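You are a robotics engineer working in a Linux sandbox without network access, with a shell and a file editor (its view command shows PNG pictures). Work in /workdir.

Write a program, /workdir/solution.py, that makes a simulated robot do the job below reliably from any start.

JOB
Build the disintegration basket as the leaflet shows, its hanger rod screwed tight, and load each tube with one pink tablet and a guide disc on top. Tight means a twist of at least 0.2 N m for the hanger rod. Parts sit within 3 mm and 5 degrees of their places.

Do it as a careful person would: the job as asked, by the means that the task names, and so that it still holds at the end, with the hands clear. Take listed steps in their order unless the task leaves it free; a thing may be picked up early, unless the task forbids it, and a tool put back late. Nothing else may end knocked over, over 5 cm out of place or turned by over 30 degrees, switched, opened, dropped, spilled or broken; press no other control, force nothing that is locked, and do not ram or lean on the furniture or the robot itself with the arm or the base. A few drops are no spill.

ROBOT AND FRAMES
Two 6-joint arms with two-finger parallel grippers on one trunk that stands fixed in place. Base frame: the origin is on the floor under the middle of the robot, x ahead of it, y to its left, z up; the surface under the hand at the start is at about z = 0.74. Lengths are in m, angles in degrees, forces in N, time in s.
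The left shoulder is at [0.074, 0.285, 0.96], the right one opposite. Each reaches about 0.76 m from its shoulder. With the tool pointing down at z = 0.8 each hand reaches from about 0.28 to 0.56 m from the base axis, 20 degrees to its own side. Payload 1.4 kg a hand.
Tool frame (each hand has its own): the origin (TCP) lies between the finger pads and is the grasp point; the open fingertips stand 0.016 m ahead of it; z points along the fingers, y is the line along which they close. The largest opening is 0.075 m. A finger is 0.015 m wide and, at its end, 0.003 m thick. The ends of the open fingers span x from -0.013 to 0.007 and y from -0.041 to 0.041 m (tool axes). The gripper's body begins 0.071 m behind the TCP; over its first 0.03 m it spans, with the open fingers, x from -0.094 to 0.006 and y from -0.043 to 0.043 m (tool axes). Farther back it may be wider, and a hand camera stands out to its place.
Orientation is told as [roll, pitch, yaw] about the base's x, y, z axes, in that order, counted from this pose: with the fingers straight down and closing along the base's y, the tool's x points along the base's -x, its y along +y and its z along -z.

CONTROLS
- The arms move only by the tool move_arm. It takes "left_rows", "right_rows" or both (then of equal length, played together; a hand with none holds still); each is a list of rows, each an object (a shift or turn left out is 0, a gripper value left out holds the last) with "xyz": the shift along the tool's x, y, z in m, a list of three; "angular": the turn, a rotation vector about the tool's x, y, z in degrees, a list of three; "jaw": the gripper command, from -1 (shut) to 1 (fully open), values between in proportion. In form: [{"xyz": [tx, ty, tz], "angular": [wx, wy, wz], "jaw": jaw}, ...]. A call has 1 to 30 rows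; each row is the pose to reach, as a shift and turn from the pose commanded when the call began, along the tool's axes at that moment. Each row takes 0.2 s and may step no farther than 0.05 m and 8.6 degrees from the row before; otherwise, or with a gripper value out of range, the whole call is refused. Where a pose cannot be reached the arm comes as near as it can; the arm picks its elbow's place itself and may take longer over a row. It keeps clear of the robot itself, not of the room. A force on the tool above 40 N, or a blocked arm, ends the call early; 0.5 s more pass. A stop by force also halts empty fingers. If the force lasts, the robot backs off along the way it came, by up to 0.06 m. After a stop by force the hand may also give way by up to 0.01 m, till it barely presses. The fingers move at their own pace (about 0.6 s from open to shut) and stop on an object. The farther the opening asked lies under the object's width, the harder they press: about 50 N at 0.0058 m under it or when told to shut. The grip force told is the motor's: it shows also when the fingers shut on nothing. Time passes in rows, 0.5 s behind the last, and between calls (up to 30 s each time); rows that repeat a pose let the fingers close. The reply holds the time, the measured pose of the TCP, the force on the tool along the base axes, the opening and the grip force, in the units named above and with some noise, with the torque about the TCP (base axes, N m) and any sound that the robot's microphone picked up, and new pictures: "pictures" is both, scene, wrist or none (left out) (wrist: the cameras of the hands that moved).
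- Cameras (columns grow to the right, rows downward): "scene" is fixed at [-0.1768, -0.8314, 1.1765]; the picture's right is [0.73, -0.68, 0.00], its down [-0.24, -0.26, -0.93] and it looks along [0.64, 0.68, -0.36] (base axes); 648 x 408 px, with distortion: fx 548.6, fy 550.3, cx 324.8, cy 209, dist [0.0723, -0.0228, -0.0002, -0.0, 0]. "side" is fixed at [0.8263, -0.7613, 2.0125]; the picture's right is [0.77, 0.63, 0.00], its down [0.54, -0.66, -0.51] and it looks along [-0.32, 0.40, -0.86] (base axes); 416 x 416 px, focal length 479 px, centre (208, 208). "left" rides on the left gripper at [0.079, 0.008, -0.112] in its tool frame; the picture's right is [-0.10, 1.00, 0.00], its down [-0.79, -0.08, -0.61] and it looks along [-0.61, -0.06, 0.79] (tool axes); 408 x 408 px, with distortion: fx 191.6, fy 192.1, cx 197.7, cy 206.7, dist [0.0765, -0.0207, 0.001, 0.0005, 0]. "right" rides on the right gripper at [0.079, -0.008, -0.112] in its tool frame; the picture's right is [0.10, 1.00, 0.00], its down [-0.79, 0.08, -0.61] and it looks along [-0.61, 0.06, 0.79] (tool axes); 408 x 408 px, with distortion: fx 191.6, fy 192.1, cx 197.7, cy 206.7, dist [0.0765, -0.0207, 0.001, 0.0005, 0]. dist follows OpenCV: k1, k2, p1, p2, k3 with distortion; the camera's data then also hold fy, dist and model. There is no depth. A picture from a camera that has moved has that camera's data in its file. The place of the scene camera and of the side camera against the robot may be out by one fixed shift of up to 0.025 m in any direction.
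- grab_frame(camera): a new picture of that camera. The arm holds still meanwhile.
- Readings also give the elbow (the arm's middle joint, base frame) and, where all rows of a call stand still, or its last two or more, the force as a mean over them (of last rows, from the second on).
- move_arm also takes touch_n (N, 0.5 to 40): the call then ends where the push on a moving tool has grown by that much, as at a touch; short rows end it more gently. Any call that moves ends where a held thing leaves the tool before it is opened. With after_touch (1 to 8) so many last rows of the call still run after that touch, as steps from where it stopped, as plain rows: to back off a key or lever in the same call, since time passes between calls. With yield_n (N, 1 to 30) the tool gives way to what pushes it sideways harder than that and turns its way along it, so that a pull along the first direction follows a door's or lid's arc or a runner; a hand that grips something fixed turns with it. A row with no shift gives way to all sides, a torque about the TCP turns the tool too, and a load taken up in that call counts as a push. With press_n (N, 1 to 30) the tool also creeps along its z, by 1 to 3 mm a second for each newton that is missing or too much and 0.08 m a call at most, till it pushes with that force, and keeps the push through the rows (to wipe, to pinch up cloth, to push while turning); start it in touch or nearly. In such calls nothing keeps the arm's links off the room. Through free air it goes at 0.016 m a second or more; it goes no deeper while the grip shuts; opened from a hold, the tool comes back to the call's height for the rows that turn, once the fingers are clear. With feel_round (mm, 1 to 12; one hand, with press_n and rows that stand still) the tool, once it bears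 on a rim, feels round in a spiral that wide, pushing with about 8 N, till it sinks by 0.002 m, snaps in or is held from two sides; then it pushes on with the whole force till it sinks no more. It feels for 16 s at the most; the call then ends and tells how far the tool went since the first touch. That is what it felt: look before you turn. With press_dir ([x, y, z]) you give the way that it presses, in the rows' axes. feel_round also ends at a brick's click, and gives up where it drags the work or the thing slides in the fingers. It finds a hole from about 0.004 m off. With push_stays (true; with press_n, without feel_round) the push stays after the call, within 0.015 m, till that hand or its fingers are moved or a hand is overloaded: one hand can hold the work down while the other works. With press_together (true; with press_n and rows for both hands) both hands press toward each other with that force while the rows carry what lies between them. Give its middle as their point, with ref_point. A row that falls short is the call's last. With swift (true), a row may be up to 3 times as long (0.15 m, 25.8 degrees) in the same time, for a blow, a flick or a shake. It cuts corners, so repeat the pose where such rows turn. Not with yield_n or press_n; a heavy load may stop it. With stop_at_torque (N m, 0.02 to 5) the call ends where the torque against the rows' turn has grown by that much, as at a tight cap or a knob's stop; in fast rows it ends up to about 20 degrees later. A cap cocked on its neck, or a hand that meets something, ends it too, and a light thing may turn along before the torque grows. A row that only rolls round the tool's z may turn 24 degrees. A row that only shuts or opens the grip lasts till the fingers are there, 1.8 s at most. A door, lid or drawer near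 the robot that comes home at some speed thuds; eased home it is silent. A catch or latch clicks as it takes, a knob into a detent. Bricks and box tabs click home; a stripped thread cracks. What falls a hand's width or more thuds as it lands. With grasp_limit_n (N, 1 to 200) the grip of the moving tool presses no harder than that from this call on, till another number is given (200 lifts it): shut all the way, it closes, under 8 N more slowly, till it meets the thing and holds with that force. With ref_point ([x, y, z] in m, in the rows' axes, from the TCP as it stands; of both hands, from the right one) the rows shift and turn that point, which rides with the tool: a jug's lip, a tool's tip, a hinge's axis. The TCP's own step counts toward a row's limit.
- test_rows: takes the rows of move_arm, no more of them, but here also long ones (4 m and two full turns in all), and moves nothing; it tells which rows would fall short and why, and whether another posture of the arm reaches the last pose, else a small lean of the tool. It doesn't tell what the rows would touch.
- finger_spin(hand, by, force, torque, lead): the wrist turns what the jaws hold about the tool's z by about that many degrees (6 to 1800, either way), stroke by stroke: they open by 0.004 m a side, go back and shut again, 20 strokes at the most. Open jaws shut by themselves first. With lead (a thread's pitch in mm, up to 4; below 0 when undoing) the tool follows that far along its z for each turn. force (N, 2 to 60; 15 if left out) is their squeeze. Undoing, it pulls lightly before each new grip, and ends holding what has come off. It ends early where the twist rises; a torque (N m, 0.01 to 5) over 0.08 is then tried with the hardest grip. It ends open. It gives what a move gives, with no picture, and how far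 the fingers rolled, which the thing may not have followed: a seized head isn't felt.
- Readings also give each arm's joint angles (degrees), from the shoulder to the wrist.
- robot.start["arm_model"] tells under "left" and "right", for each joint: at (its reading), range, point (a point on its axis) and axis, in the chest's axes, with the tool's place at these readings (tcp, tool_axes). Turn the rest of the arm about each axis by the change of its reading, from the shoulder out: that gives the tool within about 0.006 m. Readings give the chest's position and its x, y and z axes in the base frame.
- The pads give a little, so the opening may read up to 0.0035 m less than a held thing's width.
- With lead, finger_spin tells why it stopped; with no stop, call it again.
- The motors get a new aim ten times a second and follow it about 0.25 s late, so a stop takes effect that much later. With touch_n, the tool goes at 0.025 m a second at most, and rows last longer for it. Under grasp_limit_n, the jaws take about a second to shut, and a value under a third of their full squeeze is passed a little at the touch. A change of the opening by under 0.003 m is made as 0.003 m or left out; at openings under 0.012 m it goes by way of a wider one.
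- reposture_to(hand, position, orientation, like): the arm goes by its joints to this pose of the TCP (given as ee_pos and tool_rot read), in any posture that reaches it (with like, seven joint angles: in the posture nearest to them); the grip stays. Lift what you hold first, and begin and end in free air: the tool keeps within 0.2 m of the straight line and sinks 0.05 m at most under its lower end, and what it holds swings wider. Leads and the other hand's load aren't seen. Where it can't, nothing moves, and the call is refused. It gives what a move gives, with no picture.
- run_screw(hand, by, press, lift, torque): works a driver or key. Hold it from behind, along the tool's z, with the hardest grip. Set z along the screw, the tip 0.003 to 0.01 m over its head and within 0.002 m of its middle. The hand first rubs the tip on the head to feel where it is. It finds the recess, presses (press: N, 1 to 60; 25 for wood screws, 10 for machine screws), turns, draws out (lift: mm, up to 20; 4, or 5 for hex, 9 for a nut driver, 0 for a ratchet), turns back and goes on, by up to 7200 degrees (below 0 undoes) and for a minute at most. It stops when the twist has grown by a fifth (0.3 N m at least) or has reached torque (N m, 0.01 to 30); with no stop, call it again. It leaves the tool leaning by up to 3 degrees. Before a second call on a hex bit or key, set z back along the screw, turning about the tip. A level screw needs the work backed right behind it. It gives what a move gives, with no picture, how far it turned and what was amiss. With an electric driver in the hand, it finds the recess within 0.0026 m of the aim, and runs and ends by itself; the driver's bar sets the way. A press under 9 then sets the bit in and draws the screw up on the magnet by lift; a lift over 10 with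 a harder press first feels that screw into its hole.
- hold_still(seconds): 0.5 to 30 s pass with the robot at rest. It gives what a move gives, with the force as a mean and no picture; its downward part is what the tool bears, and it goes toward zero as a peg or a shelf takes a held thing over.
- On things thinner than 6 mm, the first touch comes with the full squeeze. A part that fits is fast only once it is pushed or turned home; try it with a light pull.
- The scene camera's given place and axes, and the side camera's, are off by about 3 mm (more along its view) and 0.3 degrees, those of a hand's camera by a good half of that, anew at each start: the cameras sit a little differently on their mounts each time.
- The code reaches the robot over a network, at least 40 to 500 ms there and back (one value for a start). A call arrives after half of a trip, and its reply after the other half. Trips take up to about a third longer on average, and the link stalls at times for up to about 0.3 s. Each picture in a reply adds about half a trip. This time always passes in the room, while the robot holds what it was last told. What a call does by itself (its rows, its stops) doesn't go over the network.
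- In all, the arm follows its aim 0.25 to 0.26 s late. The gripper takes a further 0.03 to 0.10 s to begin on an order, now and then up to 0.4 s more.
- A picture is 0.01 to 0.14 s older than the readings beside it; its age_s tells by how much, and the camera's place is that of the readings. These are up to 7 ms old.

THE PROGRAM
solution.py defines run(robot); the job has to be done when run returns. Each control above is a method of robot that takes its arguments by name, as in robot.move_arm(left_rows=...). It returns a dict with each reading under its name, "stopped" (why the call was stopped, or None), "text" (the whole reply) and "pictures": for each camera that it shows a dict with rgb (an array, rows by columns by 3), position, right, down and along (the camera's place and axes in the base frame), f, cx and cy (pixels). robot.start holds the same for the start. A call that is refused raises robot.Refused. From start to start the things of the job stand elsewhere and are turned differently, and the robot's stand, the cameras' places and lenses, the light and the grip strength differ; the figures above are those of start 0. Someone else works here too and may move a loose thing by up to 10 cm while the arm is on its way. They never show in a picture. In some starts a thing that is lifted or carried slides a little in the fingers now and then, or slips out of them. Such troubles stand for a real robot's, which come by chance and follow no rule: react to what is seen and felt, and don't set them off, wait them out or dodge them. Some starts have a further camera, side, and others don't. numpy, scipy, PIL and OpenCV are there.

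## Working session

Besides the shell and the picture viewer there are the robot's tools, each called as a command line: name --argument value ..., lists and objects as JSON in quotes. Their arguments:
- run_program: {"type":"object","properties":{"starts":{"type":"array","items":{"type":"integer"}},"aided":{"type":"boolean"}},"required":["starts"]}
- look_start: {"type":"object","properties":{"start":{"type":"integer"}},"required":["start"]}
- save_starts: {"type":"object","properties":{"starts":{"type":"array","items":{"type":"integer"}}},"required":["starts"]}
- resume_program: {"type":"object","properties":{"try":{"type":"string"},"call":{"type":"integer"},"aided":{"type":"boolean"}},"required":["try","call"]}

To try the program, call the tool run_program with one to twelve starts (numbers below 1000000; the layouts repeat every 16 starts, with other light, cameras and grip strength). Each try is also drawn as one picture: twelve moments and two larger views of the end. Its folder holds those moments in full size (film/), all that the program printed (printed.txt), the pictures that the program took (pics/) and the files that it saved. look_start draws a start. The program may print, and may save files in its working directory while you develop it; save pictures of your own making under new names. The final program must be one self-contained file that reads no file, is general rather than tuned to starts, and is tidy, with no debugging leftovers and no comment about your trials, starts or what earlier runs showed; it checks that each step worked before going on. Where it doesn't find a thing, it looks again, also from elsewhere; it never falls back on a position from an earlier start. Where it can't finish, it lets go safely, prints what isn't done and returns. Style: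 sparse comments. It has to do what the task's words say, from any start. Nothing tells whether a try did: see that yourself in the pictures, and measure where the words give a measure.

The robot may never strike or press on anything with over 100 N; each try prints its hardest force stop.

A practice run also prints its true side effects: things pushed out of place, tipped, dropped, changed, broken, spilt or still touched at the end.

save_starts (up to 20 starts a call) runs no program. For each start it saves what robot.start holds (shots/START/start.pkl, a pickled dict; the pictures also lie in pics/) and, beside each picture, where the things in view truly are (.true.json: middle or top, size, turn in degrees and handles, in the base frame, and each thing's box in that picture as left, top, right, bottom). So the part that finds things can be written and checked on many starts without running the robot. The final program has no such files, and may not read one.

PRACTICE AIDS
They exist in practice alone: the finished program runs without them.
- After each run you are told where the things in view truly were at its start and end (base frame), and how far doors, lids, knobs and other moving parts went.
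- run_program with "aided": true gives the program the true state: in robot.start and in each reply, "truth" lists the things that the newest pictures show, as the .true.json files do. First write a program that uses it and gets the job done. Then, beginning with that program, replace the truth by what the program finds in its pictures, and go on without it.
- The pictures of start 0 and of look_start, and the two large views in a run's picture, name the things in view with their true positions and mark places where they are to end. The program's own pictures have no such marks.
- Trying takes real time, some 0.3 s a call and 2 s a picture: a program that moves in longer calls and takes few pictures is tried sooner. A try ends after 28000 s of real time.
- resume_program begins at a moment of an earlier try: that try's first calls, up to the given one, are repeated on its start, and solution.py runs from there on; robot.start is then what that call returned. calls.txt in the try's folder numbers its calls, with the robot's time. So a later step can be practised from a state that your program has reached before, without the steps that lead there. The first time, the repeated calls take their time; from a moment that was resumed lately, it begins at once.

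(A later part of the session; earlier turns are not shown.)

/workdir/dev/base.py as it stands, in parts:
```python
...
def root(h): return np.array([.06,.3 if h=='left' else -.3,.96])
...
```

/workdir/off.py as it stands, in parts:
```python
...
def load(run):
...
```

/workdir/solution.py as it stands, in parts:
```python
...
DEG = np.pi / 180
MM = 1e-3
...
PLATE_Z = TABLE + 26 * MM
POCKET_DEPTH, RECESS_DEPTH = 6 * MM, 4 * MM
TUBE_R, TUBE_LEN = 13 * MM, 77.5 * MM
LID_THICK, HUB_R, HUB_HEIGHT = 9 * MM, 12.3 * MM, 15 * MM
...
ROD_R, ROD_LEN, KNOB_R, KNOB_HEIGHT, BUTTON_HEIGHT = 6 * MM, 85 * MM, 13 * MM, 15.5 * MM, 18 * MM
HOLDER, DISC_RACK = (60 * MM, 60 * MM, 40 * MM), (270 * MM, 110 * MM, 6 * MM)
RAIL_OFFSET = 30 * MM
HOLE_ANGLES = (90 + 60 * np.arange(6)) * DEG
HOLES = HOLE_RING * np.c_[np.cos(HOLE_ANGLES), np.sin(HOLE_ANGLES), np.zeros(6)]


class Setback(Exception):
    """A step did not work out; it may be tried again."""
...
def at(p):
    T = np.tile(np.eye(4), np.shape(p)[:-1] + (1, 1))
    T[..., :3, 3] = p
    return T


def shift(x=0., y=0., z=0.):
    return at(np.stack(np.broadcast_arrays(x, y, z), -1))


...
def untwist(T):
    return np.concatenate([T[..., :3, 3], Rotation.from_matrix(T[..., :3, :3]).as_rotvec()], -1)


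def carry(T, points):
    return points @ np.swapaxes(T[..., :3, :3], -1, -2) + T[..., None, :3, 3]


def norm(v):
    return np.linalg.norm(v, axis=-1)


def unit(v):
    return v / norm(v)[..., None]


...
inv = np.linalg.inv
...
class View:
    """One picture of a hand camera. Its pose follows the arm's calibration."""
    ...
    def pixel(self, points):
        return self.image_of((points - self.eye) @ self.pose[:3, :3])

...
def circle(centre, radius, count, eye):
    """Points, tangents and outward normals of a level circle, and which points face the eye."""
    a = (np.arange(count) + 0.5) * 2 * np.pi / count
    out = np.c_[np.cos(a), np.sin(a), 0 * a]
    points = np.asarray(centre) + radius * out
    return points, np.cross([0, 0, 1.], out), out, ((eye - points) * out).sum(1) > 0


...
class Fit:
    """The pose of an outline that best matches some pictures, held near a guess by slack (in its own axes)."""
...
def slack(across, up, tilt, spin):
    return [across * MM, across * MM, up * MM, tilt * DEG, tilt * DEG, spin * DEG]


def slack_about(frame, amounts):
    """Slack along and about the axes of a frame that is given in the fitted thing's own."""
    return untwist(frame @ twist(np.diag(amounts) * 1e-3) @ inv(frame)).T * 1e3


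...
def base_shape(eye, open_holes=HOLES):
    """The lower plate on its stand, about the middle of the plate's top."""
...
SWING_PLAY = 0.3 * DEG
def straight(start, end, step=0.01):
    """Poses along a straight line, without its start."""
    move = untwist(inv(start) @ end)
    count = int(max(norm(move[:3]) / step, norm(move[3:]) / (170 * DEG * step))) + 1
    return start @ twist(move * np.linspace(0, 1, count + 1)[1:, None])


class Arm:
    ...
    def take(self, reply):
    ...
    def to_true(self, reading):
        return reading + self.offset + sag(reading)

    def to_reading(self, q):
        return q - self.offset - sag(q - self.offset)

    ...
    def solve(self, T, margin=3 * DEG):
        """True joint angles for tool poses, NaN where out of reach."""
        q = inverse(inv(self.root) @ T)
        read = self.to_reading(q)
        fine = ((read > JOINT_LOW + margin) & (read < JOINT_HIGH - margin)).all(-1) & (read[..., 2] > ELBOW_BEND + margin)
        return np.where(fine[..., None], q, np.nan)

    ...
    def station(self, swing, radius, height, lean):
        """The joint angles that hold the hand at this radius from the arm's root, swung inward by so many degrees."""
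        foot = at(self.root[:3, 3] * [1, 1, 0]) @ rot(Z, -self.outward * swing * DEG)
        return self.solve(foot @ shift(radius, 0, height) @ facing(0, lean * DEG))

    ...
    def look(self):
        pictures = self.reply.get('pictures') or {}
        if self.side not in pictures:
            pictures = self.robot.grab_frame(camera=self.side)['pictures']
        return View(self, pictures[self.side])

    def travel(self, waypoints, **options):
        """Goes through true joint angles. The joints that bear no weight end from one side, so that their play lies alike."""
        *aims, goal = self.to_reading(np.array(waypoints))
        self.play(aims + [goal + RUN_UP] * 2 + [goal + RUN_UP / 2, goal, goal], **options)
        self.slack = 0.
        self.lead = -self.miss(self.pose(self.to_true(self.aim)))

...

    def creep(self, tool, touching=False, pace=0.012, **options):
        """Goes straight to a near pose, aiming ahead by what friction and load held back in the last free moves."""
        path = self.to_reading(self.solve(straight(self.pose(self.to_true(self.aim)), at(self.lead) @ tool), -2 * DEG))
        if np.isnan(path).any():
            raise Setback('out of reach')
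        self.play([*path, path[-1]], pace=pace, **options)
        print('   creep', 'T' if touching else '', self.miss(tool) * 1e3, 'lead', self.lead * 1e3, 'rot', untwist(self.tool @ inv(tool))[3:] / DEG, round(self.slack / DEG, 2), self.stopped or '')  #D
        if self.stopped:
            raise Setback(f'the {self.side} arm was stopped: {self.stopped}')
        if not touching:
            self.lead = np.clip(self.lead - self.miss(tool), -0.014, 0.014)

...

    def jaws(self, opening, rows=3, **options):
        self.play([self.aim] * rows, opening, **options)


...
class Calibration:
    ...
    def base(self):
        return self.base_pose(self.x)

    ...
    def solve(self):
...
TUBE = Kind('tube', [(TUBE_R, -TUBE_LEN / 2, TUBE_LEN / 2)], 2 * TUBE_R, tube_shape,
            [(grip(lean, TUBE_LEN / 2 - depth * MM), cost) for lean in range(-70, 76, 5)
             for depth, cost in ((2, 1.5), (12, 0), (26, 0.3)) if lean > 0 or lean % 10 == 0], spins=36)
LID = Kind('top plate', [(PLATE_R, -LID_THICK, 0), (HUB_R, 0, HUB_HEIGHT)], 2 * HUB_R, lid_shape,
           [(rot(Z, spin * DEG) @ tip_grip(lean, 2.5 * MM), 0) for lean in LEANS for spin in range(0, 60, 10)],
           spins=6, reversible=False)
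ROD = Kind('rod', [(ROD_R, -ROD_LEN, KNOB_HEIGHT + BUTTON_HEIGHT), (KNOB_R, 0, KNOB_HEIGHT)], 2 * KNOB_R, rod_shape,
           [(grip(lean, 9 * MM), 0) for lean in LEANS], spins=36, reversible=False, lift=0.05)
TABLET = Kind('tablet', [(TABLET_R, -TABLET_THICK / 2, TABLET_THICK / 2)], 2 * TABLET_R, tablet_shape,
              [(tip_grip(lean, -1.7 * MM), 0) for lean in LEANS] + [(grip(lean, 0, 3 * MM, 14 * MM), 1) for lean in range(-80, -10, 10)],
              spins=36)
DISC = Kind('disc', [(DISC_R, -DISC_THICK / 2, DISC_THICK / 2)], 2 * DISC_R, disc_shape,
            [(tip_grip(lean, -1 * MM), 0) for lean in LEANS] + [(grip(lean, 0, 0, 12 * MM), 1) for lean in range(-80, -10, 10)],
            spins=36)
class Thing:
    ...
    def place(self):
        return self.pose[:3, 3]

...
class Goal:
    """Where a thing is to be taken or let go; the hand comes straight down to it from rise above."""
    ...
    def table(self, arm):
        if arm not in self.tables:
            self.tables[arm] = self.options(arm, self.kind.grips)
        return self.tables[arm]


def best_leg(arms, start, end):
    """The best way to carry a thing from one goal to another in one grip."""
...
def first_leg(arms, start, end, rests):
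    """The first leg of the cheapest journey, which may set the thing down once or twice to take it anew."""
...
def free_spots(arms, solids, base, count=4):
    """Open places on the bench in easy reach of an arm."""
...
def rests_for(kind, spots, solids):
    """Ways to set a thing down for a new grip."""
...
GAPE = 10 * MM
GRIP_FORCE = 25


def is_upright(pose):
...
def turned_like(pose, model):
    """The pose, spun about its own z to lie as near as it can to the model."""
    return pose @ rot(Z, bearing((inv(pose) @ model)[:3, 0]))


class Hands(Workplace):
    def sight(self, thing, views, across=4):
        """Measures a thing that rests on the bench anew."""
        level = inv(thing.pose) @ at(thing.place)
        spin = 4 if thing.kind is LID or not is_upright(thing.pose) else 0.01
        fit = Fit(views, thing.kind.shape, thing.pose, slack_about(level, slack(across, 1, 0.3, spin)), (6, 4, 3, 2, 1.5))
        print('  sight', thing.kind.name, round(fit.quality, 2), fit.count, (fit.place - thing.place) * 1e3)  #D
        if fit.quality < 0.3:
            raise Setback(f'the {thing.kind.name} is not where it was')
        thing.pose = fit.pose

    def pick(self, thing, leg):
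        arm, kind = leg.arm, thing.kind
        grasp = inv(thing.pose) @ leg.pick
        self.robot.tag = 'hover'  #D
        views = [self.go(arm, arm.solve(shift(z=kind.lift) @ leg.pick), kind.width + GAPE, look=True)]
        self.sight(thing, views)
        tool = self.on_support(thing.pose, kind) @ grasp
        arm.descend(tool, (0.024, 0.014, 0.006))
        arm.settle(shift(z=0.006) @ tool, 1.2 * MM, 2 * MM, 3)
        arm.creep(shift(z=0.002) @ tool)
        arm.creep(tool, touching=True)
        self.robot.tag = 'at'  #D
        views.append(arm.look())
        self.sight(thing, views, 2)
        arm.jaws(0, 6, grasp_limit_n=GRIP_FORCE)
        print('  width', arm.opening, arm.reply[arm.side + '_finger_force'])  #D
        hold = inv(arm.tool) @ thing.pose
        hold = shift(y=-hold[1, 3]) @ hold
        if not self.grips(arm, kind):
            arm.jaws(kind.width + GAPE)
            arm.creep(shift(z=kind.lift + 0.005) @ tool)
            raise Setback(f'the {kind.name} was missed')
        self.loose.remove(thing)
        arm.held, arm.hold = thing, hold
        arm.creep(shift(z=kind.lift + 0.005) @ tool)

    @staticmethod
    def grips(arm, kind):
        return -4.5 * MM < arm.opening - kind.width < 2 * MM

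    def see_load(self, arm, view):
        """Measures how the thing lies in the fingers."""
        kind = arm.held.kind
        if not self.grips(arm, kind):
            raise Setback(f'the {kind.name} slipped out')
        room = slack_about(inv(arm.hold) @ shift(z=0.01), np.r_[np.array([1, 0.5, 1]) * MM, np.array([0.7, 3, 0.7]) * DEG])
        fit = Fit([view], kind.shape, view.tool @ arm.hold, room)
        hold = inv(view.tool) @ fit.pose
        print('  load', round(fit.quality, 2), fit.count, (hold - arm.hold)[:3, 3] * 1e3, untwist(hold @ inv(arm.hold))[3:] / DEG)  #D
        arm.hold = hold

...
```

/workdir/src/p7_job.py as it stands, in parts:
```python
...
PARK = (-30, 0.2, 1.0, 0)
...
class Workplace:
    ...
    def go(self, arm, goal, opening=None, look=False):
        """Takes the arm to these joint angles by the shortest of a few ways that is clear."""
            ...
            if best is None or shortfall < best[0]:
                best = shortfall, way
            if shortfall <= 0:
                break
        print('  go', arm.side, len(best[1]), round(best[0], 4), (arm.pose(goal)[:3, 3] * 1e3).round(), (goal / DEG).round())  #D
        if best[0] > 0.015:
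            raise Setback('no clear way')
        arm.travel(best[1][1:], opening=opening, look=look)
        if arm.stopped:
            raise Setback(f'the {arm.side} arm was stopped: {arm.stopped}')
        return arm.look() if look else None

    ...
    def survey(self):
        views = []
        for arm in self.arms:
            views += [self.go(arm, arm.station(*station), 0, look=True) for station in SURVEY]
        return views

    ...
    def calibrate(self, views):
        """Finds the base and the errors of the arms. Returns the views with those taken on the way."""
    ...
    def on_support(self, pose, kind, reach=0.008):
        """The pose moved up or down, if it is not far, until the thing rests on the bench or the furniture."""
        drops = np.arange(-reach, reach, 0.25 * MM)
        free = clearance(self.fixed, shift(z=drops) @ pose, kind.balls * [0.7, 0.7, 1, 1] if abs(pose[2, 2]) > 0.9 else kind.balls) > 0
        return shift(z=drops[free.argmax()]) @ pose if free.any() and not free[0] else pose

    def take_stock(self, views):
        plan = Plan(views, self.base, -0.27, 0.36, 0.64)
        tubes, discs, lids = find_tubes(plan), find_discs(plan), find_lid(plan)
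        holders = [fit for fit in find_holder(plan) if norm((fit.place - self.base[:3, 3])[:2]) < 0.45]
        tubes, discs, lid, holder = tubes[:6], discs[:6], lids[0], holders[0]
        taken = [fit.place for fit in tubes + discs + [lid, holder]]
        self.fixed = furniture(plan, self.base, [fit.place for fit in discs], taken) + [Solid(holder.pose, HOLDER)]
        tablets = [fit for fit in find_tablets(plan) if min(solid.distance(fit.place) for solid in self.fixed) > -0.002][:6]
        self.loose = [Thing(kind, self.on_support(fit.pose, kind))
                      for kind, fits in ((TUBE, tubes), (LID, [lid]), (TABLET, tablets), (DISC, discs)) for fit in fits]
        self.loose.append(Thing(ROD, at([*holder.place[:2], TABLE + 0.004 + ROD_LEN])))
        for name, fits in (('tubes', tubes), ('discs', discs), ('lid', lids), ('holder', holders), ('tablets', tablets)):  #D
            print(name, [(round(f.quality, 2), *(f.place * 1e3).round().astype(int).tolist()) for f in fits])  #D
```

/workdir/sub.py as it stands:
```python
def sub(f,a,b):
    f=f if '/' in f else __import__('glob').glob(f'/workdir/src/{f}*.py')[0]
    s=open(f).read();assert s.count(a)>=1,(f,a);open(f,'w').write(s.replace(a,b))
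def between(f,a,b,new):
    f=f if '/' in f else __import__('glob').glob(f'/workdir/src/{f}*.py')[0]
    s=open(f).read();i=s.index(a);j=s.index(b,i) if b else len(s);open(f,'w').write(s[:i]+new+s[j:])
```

View /workdir/v/a.png

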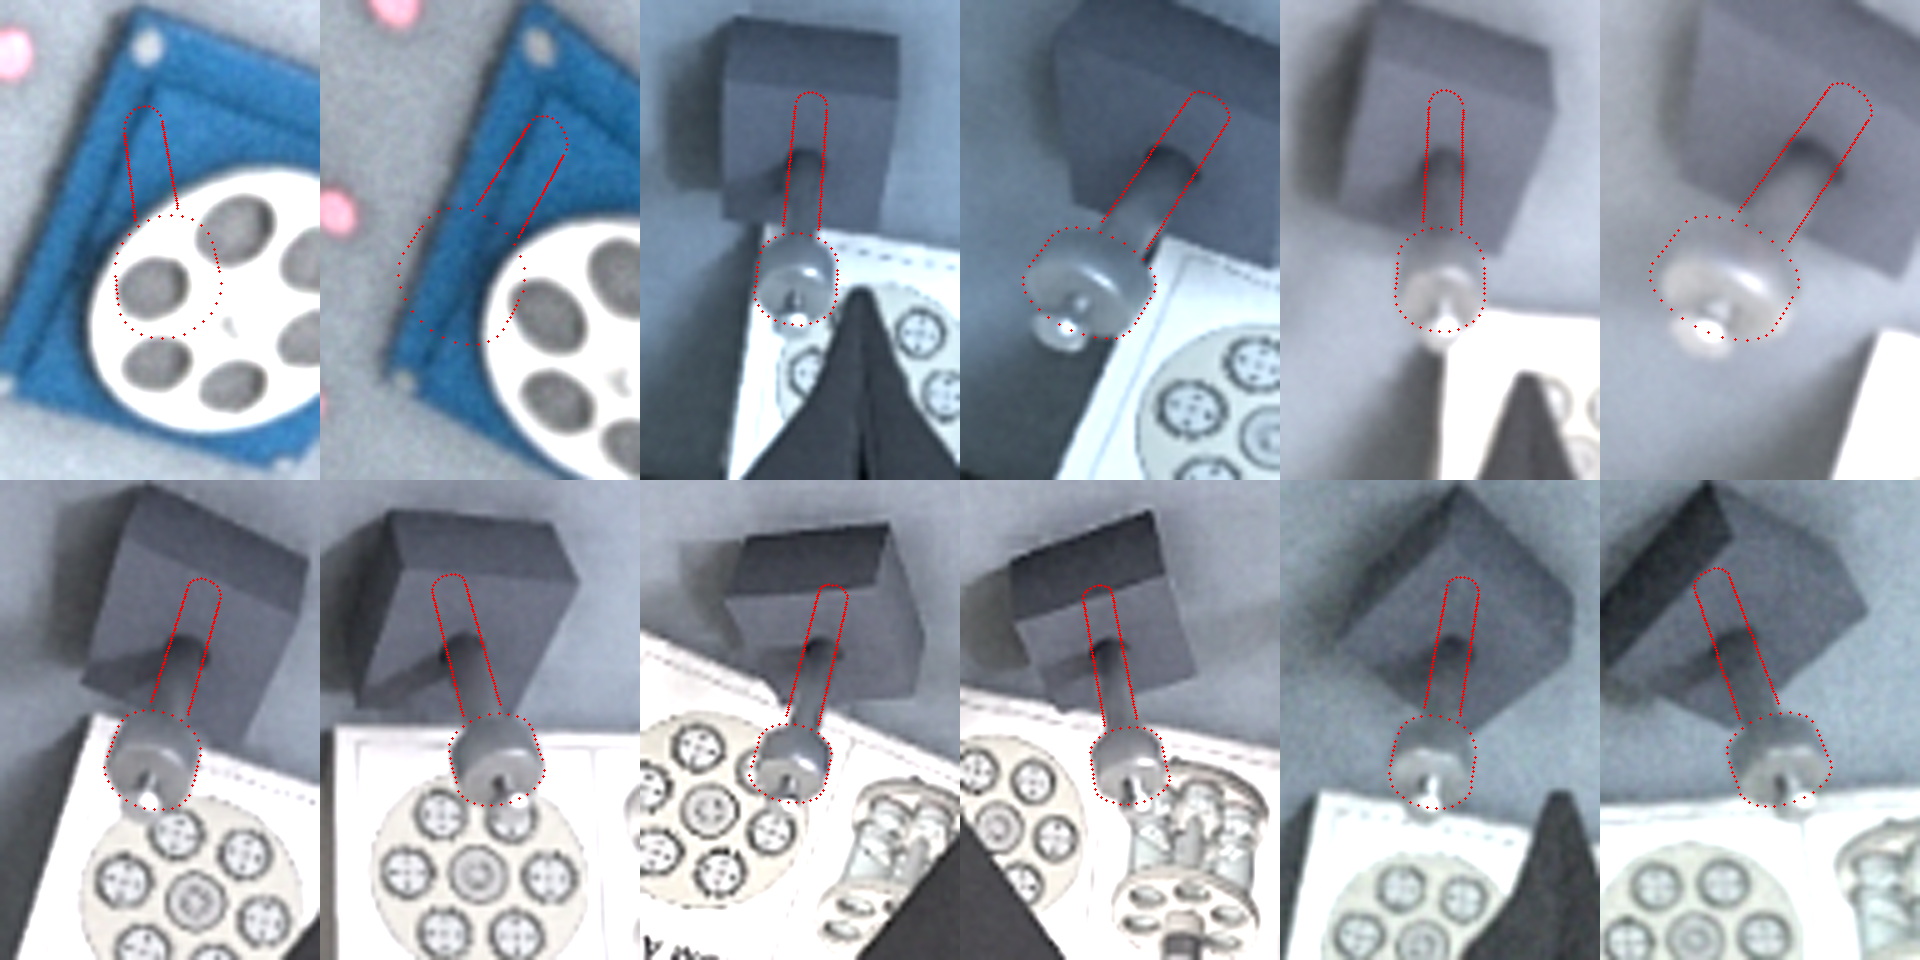

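```bash
cd /workdir; cp -r src src_bak1; python3 - <<'E'
from sub import *
sub('p1','POCKET_DEPTH, RECESS_DEPTH = 6 * MM, 4 * MM','POCKET_DEPTH, RECESS_DEPTH = 6 * MM, 4.5 * MM')
sub('p1',"RAIL_OFFSET = 30 * MM\n","RAIL_OFFSET = 30 * MM\nLID_TOP = TUBE_LEN - POCKET_DEPTH - RECESS_DEPTH + LID_THICK\nHUB_TOP = LID_TOP + HUB_HEIGHT\n")
between('p3',"    def creep(","    def jaws(",'''    def glide(self, tools, pace=0.012, **options):
        """Goes straight through near poses, aiming ahead by what friction and load held back in the last free moves."""
        ends = [self.pose(self.to_true(self.aim)), *(at(self.lead) @ tools)]
        path = self.to_reading(self.solve(np.vstack([straight(a, b) for a, b in zip(ends, ends[1:])]), -2 * DEG))
        if np.isnan(path).any():
            raise Setback('out of reach')
        self.play([*path, path[-1]], pace=pace, **options)
        print('   glide', self.miss(tools[-1]) * 1e3, 'lead', self.lead * 1e3, 'rot', untwist(self.tool @ inv(tools[-1]))[3:] / DEG, round(self.slack / DEG, 2), self.reply[self.side + '_wrist_force'], self.stopped or '')  #D

    def push(self, *tools):
        """A short move that may be in touch with something."""
        self.glide(np.array(tools))
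        self.check()

    def check(self):
        if self.stopped:
            raise Setback(f'the {self.side} arm was stopped: {self.stopped}')

    def creep(self, *tools):
        """A short move through free air, which teaches how far to aim ahead."""
        self.push(*tools)
        miss = self.miss(tools[-1])
        swing = np.cross([0, 0, 1], self.tool[:3, 3] - self.root[:3, 3])
        aside = miss @ unit(swing)
        play = (SWING_PLAY * (aside < 0) - self.slack) * (abs(aside) > 0.4 * MM)
        self.lead = np.clip(self.lead + 0.75 * (play * swing - miss), -0.014, 0.014)

    def settle(self, tool, within=0.6 * MM, tries=8):
        """Comes down to a pose again and again until it is met; friction then acts as in the descent that follows."""
        for _ in range(tries):
            miss = self.miss(tool)
            if norm(miss[:2]) < within and abs(miss[2]) < 2 * MM:
                return
            self.creep(shift(z=6 * MM) @ tool, shift(z=2 * MM) @ tool, tool)

    def descend(self, tool, heights):
        for height in heights:
            self.creep(shift(z=height) @ tool)

    def rise(self, height):
        self.push(shift(z=height + 4 * MM) @ self.tool)

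''')
sub('p7',"""        if arm.stopped:
            raise Setback(f'the {arm.side} arm was stopped: {arm.stopped}')
""","        arm.check()\n")
sub('p7',"if norm((fit.place - self.base[:3, 3])[:2]) < 0.45]","if 0.1 < norm((fit.place - self.base[:3, 3])[:2]) < 0.45]")
sub('p7',"TABLE + 0.004 + ROD_LEN","TABLE + 0.005 + ROD_LEN")
between('p8',"    def pick(",None,'''    def pick(self, thing, leg):
        arm, kind = leg.arm, thing.kind
        grasp = inv(thing.pose) @ leg.pick
        self.robot.tag = 'hover'  #D
        views = [self.go(arm, arm.solve(shift(z=kind.lift) @ leg.pick), kind.width + GAPE, look=True)]
        self.sight(thing, views)
        tool = self.on_support(thing.pose, kind) @ grasp
        arm.descend(tool, (0.024, 0.014, 0.007))
        arm.settle(shift(z=0.007) @ tool, 1.2 * MM, 3)
        arm.creep(shift(z=0.003) @ tool)
        arm.push(tool)
        self.robot.tag = 'at'  #D
        views.append(arm.look())
        self.sight(thing, views, 2)
        arm.jaws(0, 6, grasp_limit_n=GRIP_FORCE)
        print('  width', arm.opening, arm.reply[arm.side + '_finger_force'])  #D
        hold = inv(arm.tool) @ thing.pose
        if not self.grips(arm, kind):
            arm.jaws(kind.width + GAPE)
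            arm.rise(kind.lift)
            raise Setback(f'the {kind.name} was missed')
        self.loose.remove(thing)
        arm.held, arm.hold = thing, shift(y=-hold[1, 3]) @ hold
        arm.descend(tool, [h for h in (0.008, 0.016, 0.028, 0.04) if kind is ROD])
        arm.rise(kind.lift - (arm.tool - tool)[2, 3])

    @staticmethod
    def grips(arm, kind):
        return -4.5 * MM < arm.opening - kind.width < 2 * MM

    def see_load(self, arm, view):
        """Measures how the thing lies in the fingers."""
        kind = arm.held.kind
        if not self.grips(arm, kind):
            raise Setback(f'the {kind.name} slipped out')
        room = slack_about(inv(arm.hold) @ shift(z=0.01), np.r_[np.array([1, 0.5, 1]) * MM, np.array([0.7, 3, 0.7]) * DEG])
        fit = Fit([view], kind.shape, view.tool @ arm.hold, room)
        hold = inv(view.tool) @ fit.pose
        print('  load', round(fit.quality, 2), fit.count, (hold - arm.hold)[:3, 3] * 1e3, untwist(hold @ inv(arm.hold))[3:] / DEG)  #D
        arm.hold = hold

    def let_go(self, arm, gape, rise=0.035):
        thing = arm.held
        thing.pose = arm.tool @ arm.hold
        arm.jaws(thing.kind.width + gape, 4)
        arm.held = None
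        arm.rise(rise)
        return thing

    def bring(self, leg, see_seat, entry, margin=3.5 * MM):
        """Carries the held thing to just over its seat, which it enters at this height over its final place.
        Returns the tool pose that puts it home."""
        arm, end = leg.arm, leg.end
        turns = end.pose @ end.kind.turns
        pose = min(turns, key=lambda turn: norm(untwist(inv(turn) @ leg.place @ arm.hold)[3:]))
        if end.kind is not LID:
            pose = turned_like(pose, leg.place @ arm.hold)
        self.robot.tag = 'gate'  #D
        view = self.go(arm, arm.solve(shift(z=end.rise) @ pose @ inv(arm.hold), 0), look=True)
        over = shift(z=entry + margin)
        for attempt in range(5):
            self.see_load(arm, view)
            tool = see_seat(view) @ pose @ inv(arm.hold)
            if attempt and norm(arm.miss(over @ tool)[:2]) < 0.8 * MM:
                break
            if not attempt:
                arm.descend(over @ tool, [h for h in (0.05, 0.02, 0.009, 0.004, 0) if h < end.rise - entry - margin - 0.002])
            arm.settle(over @ tool)
            self.robot.tag = 'low'  #D
            view = arm.look()
        return tool

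    def enter(self, arm, tool, entry, depth):
        """Lowers the held thing into its seat. Where it lands on the rim, it is lifted and tried a little to one side."""
        for aside in PECKS:
            mouth = at(aside) @ shift(z=entry) @ tool
            if aside is not PECKS[0]:
                arm.creep(shift(z=8 * MM) @ mouth, shift(z=3.5 * MM) @ mouth)
                arm.settle(shift(z=3.5 * MM) @ mouth)
            arm.push(mouth, shift(z=-depth) @ mouth)
            if arm.miss(mouth)[2] > -0.6 * depth:
                arm.push(shift(z=-depth - 5 * MM) @ mouth)
            print('  enter', aside * 1e3, arm.miss(mouth) * 1e3)  #D
            if arm.miss(mouth)[2] < -0.6 * depth:
                return
        raise Setback(f'the {arm.held.kind.name} does not go in')
''')
sub('p8',"GRIP_FORCE = 25\n","GRIP_FORCE = 25\nPECKS = [radius * MM * np.array([np.cos(2.4 * k), np.sin(2.4 * k), 0]) for k, radius in enumerate([0, 0, *np.linspace(1, 3, 14)])]\n")
sub('p8',"""        if fit.quality < 0.3:""","""        if thing.kind is ROD: return  #D
        if fit.quality < 0.3:""")
E
cat > src/p9_job.py <<'E'


# ---------------------------------------------------------------- the job

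SEATS = {TUBE: at(HOLES) @ shift(z=TUBE_LEN / 2 - POCKET_DEPTH),
         LID: shift(z=np.array([LID_TOP])),
         ROD: shift(z=np.array([HUB_TOP + 4 * MM])),
         TABLET: at(HOLES) @ shift(z=LID_TOP + 4 * MM),
         DISC: at(HOLES) @ shift(z=LID_TOP + 2.2 * MM)}
RISE = {TUBE: 0.09, LID: 0.025, ROD: 0.1, TABLET: 0.025, DISC: 0.025}
SEAT_GAPE = 6 * MM


class Job(Hands):
    def __init__(self, robot):
        super().__init__(robot)
        self.empty = {kind: list(range(len(seats))) for kind, seats in SEATS.items()}
        self.tight = False

    def seat(self, kind, k, solids):
        return Goal(kind, self.base @ SEATS[kind][k], solids, RISE[kind], SEAT_GAPE)

    def order_pockets(self):
        """Leaves those pockets till last that can be reached between their neighbours."""
        left, order = list(self.empty[TUBE]), []
        while left:
            def cost(k):
                others = [solid for j in left if j != k for solid in TUBE.solids(self.base @ SEATS[TUBE][j])]
                return min(self.seat(TUBE, k, self.fixed + others).table(arm)[0].min() for arm in self.arms)
            order.insert(0, min(left, key=cost))
            left.remove(order[0])
        self.empty[TUBE] = order

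    def see_base(self, view):
        """How the base is displaced from where the calibration has it."""
        fit = Fit([view], lambda eye: base_shape(eye, HOLES[self.empty[TUBE]]), self.base, slack(2, 2, 0.3, 0.3))
        print('  base', round(fit.quality, 2), fit.count, (fit.place - self.base[:3, 3]) * 1e3, untwist(fit.pose @ inv(self.base))[3:] / DEG)  #D
        return fit.pose @ inv(self.base)

    def see_lid(self, view):
        """How the top plate is displaced from its seat."""
        seat = self.base @ SEATS[LID][0]
        fit = Fit([view], lid_shape, seat, slack(2, 1, 0.3, 1))
        print('  lid', round(fit.quality, 2), fit.count, (fit.place - seat[:3, 3]) * 1e3, untwist(fit.pose @ inv(seat))[3:] / DEG)  #D
        return fit.pose @ inv(seat)

    def fit_next(self, kind):
        things = [thing for thing in self.loose if thing.kind is kind]
        if not things:
            raise Setback(f'no {kind.name} is in sight')
        solids = self.solids()
        seats = {self.seat(kind, k, solids): k for k in self.empty[kind][:1 if kind is TUBE else 6]}
        starts = {Goal(kind, thing.pose, self.solids(thing), kind.lift, GAPE): thing for thing in things}
        start, end = min(itertools.product(starts, seats),
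                         key=lambda pair: best_leg(self.arms, *pair).cost + 5 * starts[pair[0]].failures)
        thing = starts[start]
        rests = rests_for(kind, free_spots(self.arms, start.solids, self.base), start.solids)
        leg = first_leg(self.arms, start, end, lambda: rests)
        print(kind.name.upper(), seats[end], thing.place * 1e3, leg and (leg.arm.side, round(leg.cost, 1), leg.end is end, np.arccos(-leg.pick[2, 2]) / DEG, np.arccos(-leg.place[2, 2]) / DEG), 'call', len(self.robot.log))  #D
        thing.failures += 1
        if leg is None:
            raise Setback(f'the {kind.name} cannot be reached')
        self.pick(thing, leg)
        if leg.end is not end:
            return self.set_down(leg)
        {TUBE: self.seat_tube, LID: self.seat_lid, ROD: self.seat_rod, TABLET: self.drop_tablet, DISC: self.drop_disc}[kind](leg)
        self.empty[kind].remove(seats[end])
        if kind in (TUBE, LID, ROD):
            thing.pose = end.pose
            self.fitted.append(thing)

    def set_down(self, leg):
        arm = leg.arm
        tool = self.bring(leg, lambda view: np.eye(4), 2 * MM)
        arm.push(tool, shift(z=-4 * MM) @ tool)
        thing = self.let_go(arm, GAPE)
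        thing.pose = self.on_support(leg.end.pose, thing.kind, 0.012)
        self.loose.append(thing)

    def seat_tube(self, leg):
        arm = leg.arm
        tool = self.bring(leg, self.see_base, POCKET_DEPTH)
        self.enter(arm, tool, POCKET_DEPTH, POCKET_DEPTH)
        arm.push(shift(z=-3 * MM) @ tool)
        self.let_go(arm, SEAT_GAPE)
        self.robot.tag = 'out'; arm.look()  #D

    def seat_lid(self, leg):
        arm = leg.arm
        tool = self.bring(leg, self.see_base, RECESS_DEPTH)
        self.enter(arm, tool, RECESS_DEPTH, RECESS_DEPTH)
        arm.push(shift(z=-3 * MM) @ tool)
        self.let_go(arm, GAPE)
        self.robot.tag = 'out'  #D
        self.see_lid(arm.look())

    def seat_rod(self, leg):
        arm = leg.arm
        entry = ROD_LEN - 4 * MM
        tool = self.bring(leg, self.see_lid, entry)
        self.robot.dump(self)  #D
        raise Halt  #D

    def drop_tablet(self, leg):
        pass

    def drop_disc(self, leg):
        pass

    def set_up(self):
        for arm in self.arms:
            arm.travel([arm.station(*PARK)], opening=0)
        self.take_stock(self.calibrate(self.survey()))
        self.order_pockets()

    def work(self):
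        if self.base is None:
            self.set_up()
        for kind in SEATS:
            while self.empty[kind]:
                self.robot.dump(self)  #D
                self.fit_next(kind)
E
git mv 2>/dev/null; mv src/p7_job.py src/p7_site.py
cat > src/dev.py <<'E'


# ================================================================ development only
import pickle as _pickle, time as _time, traceback as _tb, io as _io, base64 as _b64, sys as _sys
np.set_printoptions(precision=2, suppress=True, linewidth=200)
_print = print
RESUME = None


class Halt(Exception):
    pass


def print(*a, **k):
    if 'file' in k: return _print(*a, **k)
    with open('dbg.txt', 'a') as f: _print(*a, file=f, **k)


class _P(_pickle.Pickler):
    def persistent_id(s, o):
        if isinstance(o, Logged): return 'robot'
        if isinstance(o, dict) and 'stopped' in o and 'text' in o: return 'reply'
        if isinstance(o, (type, Kind)):
            return next((n for n, v in globals().items() if v is o and n != 'SimpleNamespace'), None)


def undump(data, robot):
    u = _pickle.Unpickler(_io.BytesIO(data))
    u.persistent_load = lambda n: robot if n == 'robot' else robot.start if n == 'reply' else globals()[n]
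    return u.load()


class Logged:
    def __init__(s, robot, first=0):
        s._r = robot; s.start = robot.start; s.Refused = robot.Refused; s.log = [('start', {}, robot.start)]; s.tag = ''; s.first = first

    def __getattr__(s, name):
        def call(**kw):
            rep = getattr(s._r, name)(**kw)
            s.log.append((name, dict(kw, tag=s.tag), dict(rep)))
            return rep
        return call

    @property
    def n(s): return s.first + len(s.log) - 1

    def dump(s, job):
        with open(f'st{s.n}.pkl', 'wb') as f: _P(f).dump(job)
        print('DUMP', s.n)

    def save(s, **extra):
        _pickle.dump(dict(log=s.log, first=s.first, **extra), open('log.pkl', 'wb'))


def main(job):
    job.work()


def run(robot):
    robot = Logged(robot, RESUME[0] if RESUME else 0)
    job = undump(_b64.b64decode(RESUME[1]), robot) if RESUME else Job(robot)
    try:
        main(job)
    except Halt:
        pass
    except Exception:
        _tb.print_exc(file=_sys.stdout)
    robot.dump(job)
    robot.save()
E
cat > build.py <<'E'
import sys,glob,re,base64
# build.py final | dev [x_name] [run:call]
parts=sorted(glob.glob('src/p[0-9]*.py'))
final=sys.argv[1]=='final'
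extra=['src/z_run.py'] if final else ['src/dev.py']+['src/'+a+'.py' for a in sys.argv[1:] if a.startswith('x_')]
s=''.join(open(f).read() for f in parts+extra)
if final: s=''.join(l for l in s.splitlines(True) if not l.rstrip().endswith('#D'))
for a in sys.argv[1:]:
    if ':' in a:
        r,c=a.split(':');f=glob.glob(f'runs/{r}*/st{c}.pkl')[-1]
        s+=f'\nRESUME = ({c}, {base64.b64encode(open(f,"rb").read())!r})\n'
open('solution.py','w').write(s)
compile(s,'solution.py','exec')
E
sed -i "s/'call', len(self.robot.log))/'call', self.robot.n)/" src/p9_job.py
python3 build.py dev; cat >> off.py <<'E'
def state(run,call=None):
    fs=glob.glob(f'/workdir/runs/{run}*/st*.pkl');f=max(fs,key=lambda f:int(f.split('/st')[-1][:-4])) if call is None else [f for f in fs if f.endswith(f'/st{call}.pkl')][-1]
    class R: start={}
    return undump(open(f,'rb').read(),R)
def replay(run):
    """job at the end, and the views of the run with its calibration"""
    job=state(run);d=_pickle.load(open(glob.glob(f'/workdir/runs/{run}*/log.pkl')[-1],'rb'));V=[]
    for i,(name,kw,rep) in enumerate(d['log']):
        for a in job.arms:
            if a.side+'_width' in rep: a.take(rep)
            rows=kw.get(a.side+'_rows')
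            if rows and kw.get('pictures'): a.slack=0.
            if i and a.side in (rep.get('pictures') or {}):
                v=View(a,rep['pictures'][a.side]);v.tag=kw.get('tag');v.i=i+d.get('first',0);v.rep=rep;V.append(v)
    return job,V,d
def crop(v,p,size=(96,96),S=5,gain=1.3,fits=()):
    u=v.pixel(np.array(p)[None])[0].round();w,h=size
    im=cv2.resize(cv2.getRectSubPix(v.rgb,size,(float(u[0])+.5,float(u[1])+.5)),None,fx=S,fy=S,interpolation=cv2.INTER_CUBIC)*gain
    for (shape,T),c in zip(fits,[(255,0,0),(255,255,0),(0,255,0),(255,0,255)]):
        for pts in shape(carry(inv(T),v.eye[None])[0]).values():
            for q in (v.pixel(carry(T,pts[0]))-u+[w/2-1,h/2-1]+.5)*S: cv2.circle(im,tuple(q.round().astype(int).tolist()),1,c,-1)
    cv2.putText(im,f'{getattr(v,"i","")} {getattr(v,"tag","")}',(3,14),0,.5,(255,255,0),1)
    return im
E
```

```text
(no output)
```

run_program --starts '[33]' --aided true

```text
start 33: the program ran to its end; ended at 517 s after 252 calls; force stops 0; side effects: db hanger is still touched; picture: runs/015_start33/film.png
truly, at the start (base frame, m): basket tube middle [0.637, 0.297, 0.779], turned 123.0 degrees; pink test tablet middle [0.325, 0.004, 0.743], turned 130.0 degrees; guide disc middle [0.389, -0.171, 0.759], turned -77.0 degrees; basket tube middle [0.428, 0.116, 0.779], turned 140.0 degrees; pink test tablet middle [0.528, -0.242, 0.743], turned 159.0 degrees; guide disc middle [0.399, -0.216, 0.759], turned -77.0 degrees; basket tube middle [0.596, -0.061, 0.779], turned 158.0 degrees; pink test tablet middle [0.503, -0.126, 0.743], turned 41.0 degrees; guide disc middle [0.41, -0.261, 0.759], turned -77.0 degrees; basket tube middle [0.52, 0.389, 0.779], turned 62.0 degrees; pink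 test tablet middle [0.373, -0.252, 0.749], turned -6.0 degrees; guide disc middle [0.42, -0.306, 0.759], turned -77.0 degrees; basket tube middle [0.276, 0.033, 0.779], turned -45.0 degrees; pink test tablet middle [0.266, -0.331, 0.743], turned -142.0 degrees; guide disc middle [0.43, -0.351, 0.759], turned -77.0 degrees; basket tube middle [0.5, 0.103, 0.779], turned -65.0 degrees
truly, at the end (base frame, m): basket tube middle [0.424, -0.026, 0.799], turned 63.0 degrees; pink test tablet middle [0.325, 0.004, 0.743], turned 130.0 degrees; guide disc middle [0.389, -0.171, 0.759], turned -77.0 degrees; basket tube middle [0.477, 0.006, 0.799], turned 129.0 degrees; pink test tablet middle [0.528, -0.242, 0.743], turned 159.0 degrees; guide disc middle [0.399, -0.216, 0.759], turned -77.0 degrees; basket tube middle [0.424, 0.005, 0.799], turned 168.0 degrees; guide disc middle [0.41, -0.261, 0.759], turned -77.0 degrees; basket tube middle [0.45, 0.021, 0.799], turned 21.0 degrees; pink test tablet middle [0.373, -0.252, 0.749], turned -6.0 degrees; guide disc middle [0.42, -0.306, 0.759], turned -77.0 degrees; basket tube middle [0.477, -0.026, 0.799], turned -25.0 degrees; guide disc middle [0.43, -0.351, 0.759], turned -77.0 degrees; basket tube middle [0.451, -0.041, 0.799], turned -65.0 degrees; pink test tablet middle [0.343, -0.318, 0.749], turned 15.0 degrees; guide disc middle [0.44, -0.395, 0.759], turned -77.0 degrees
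```

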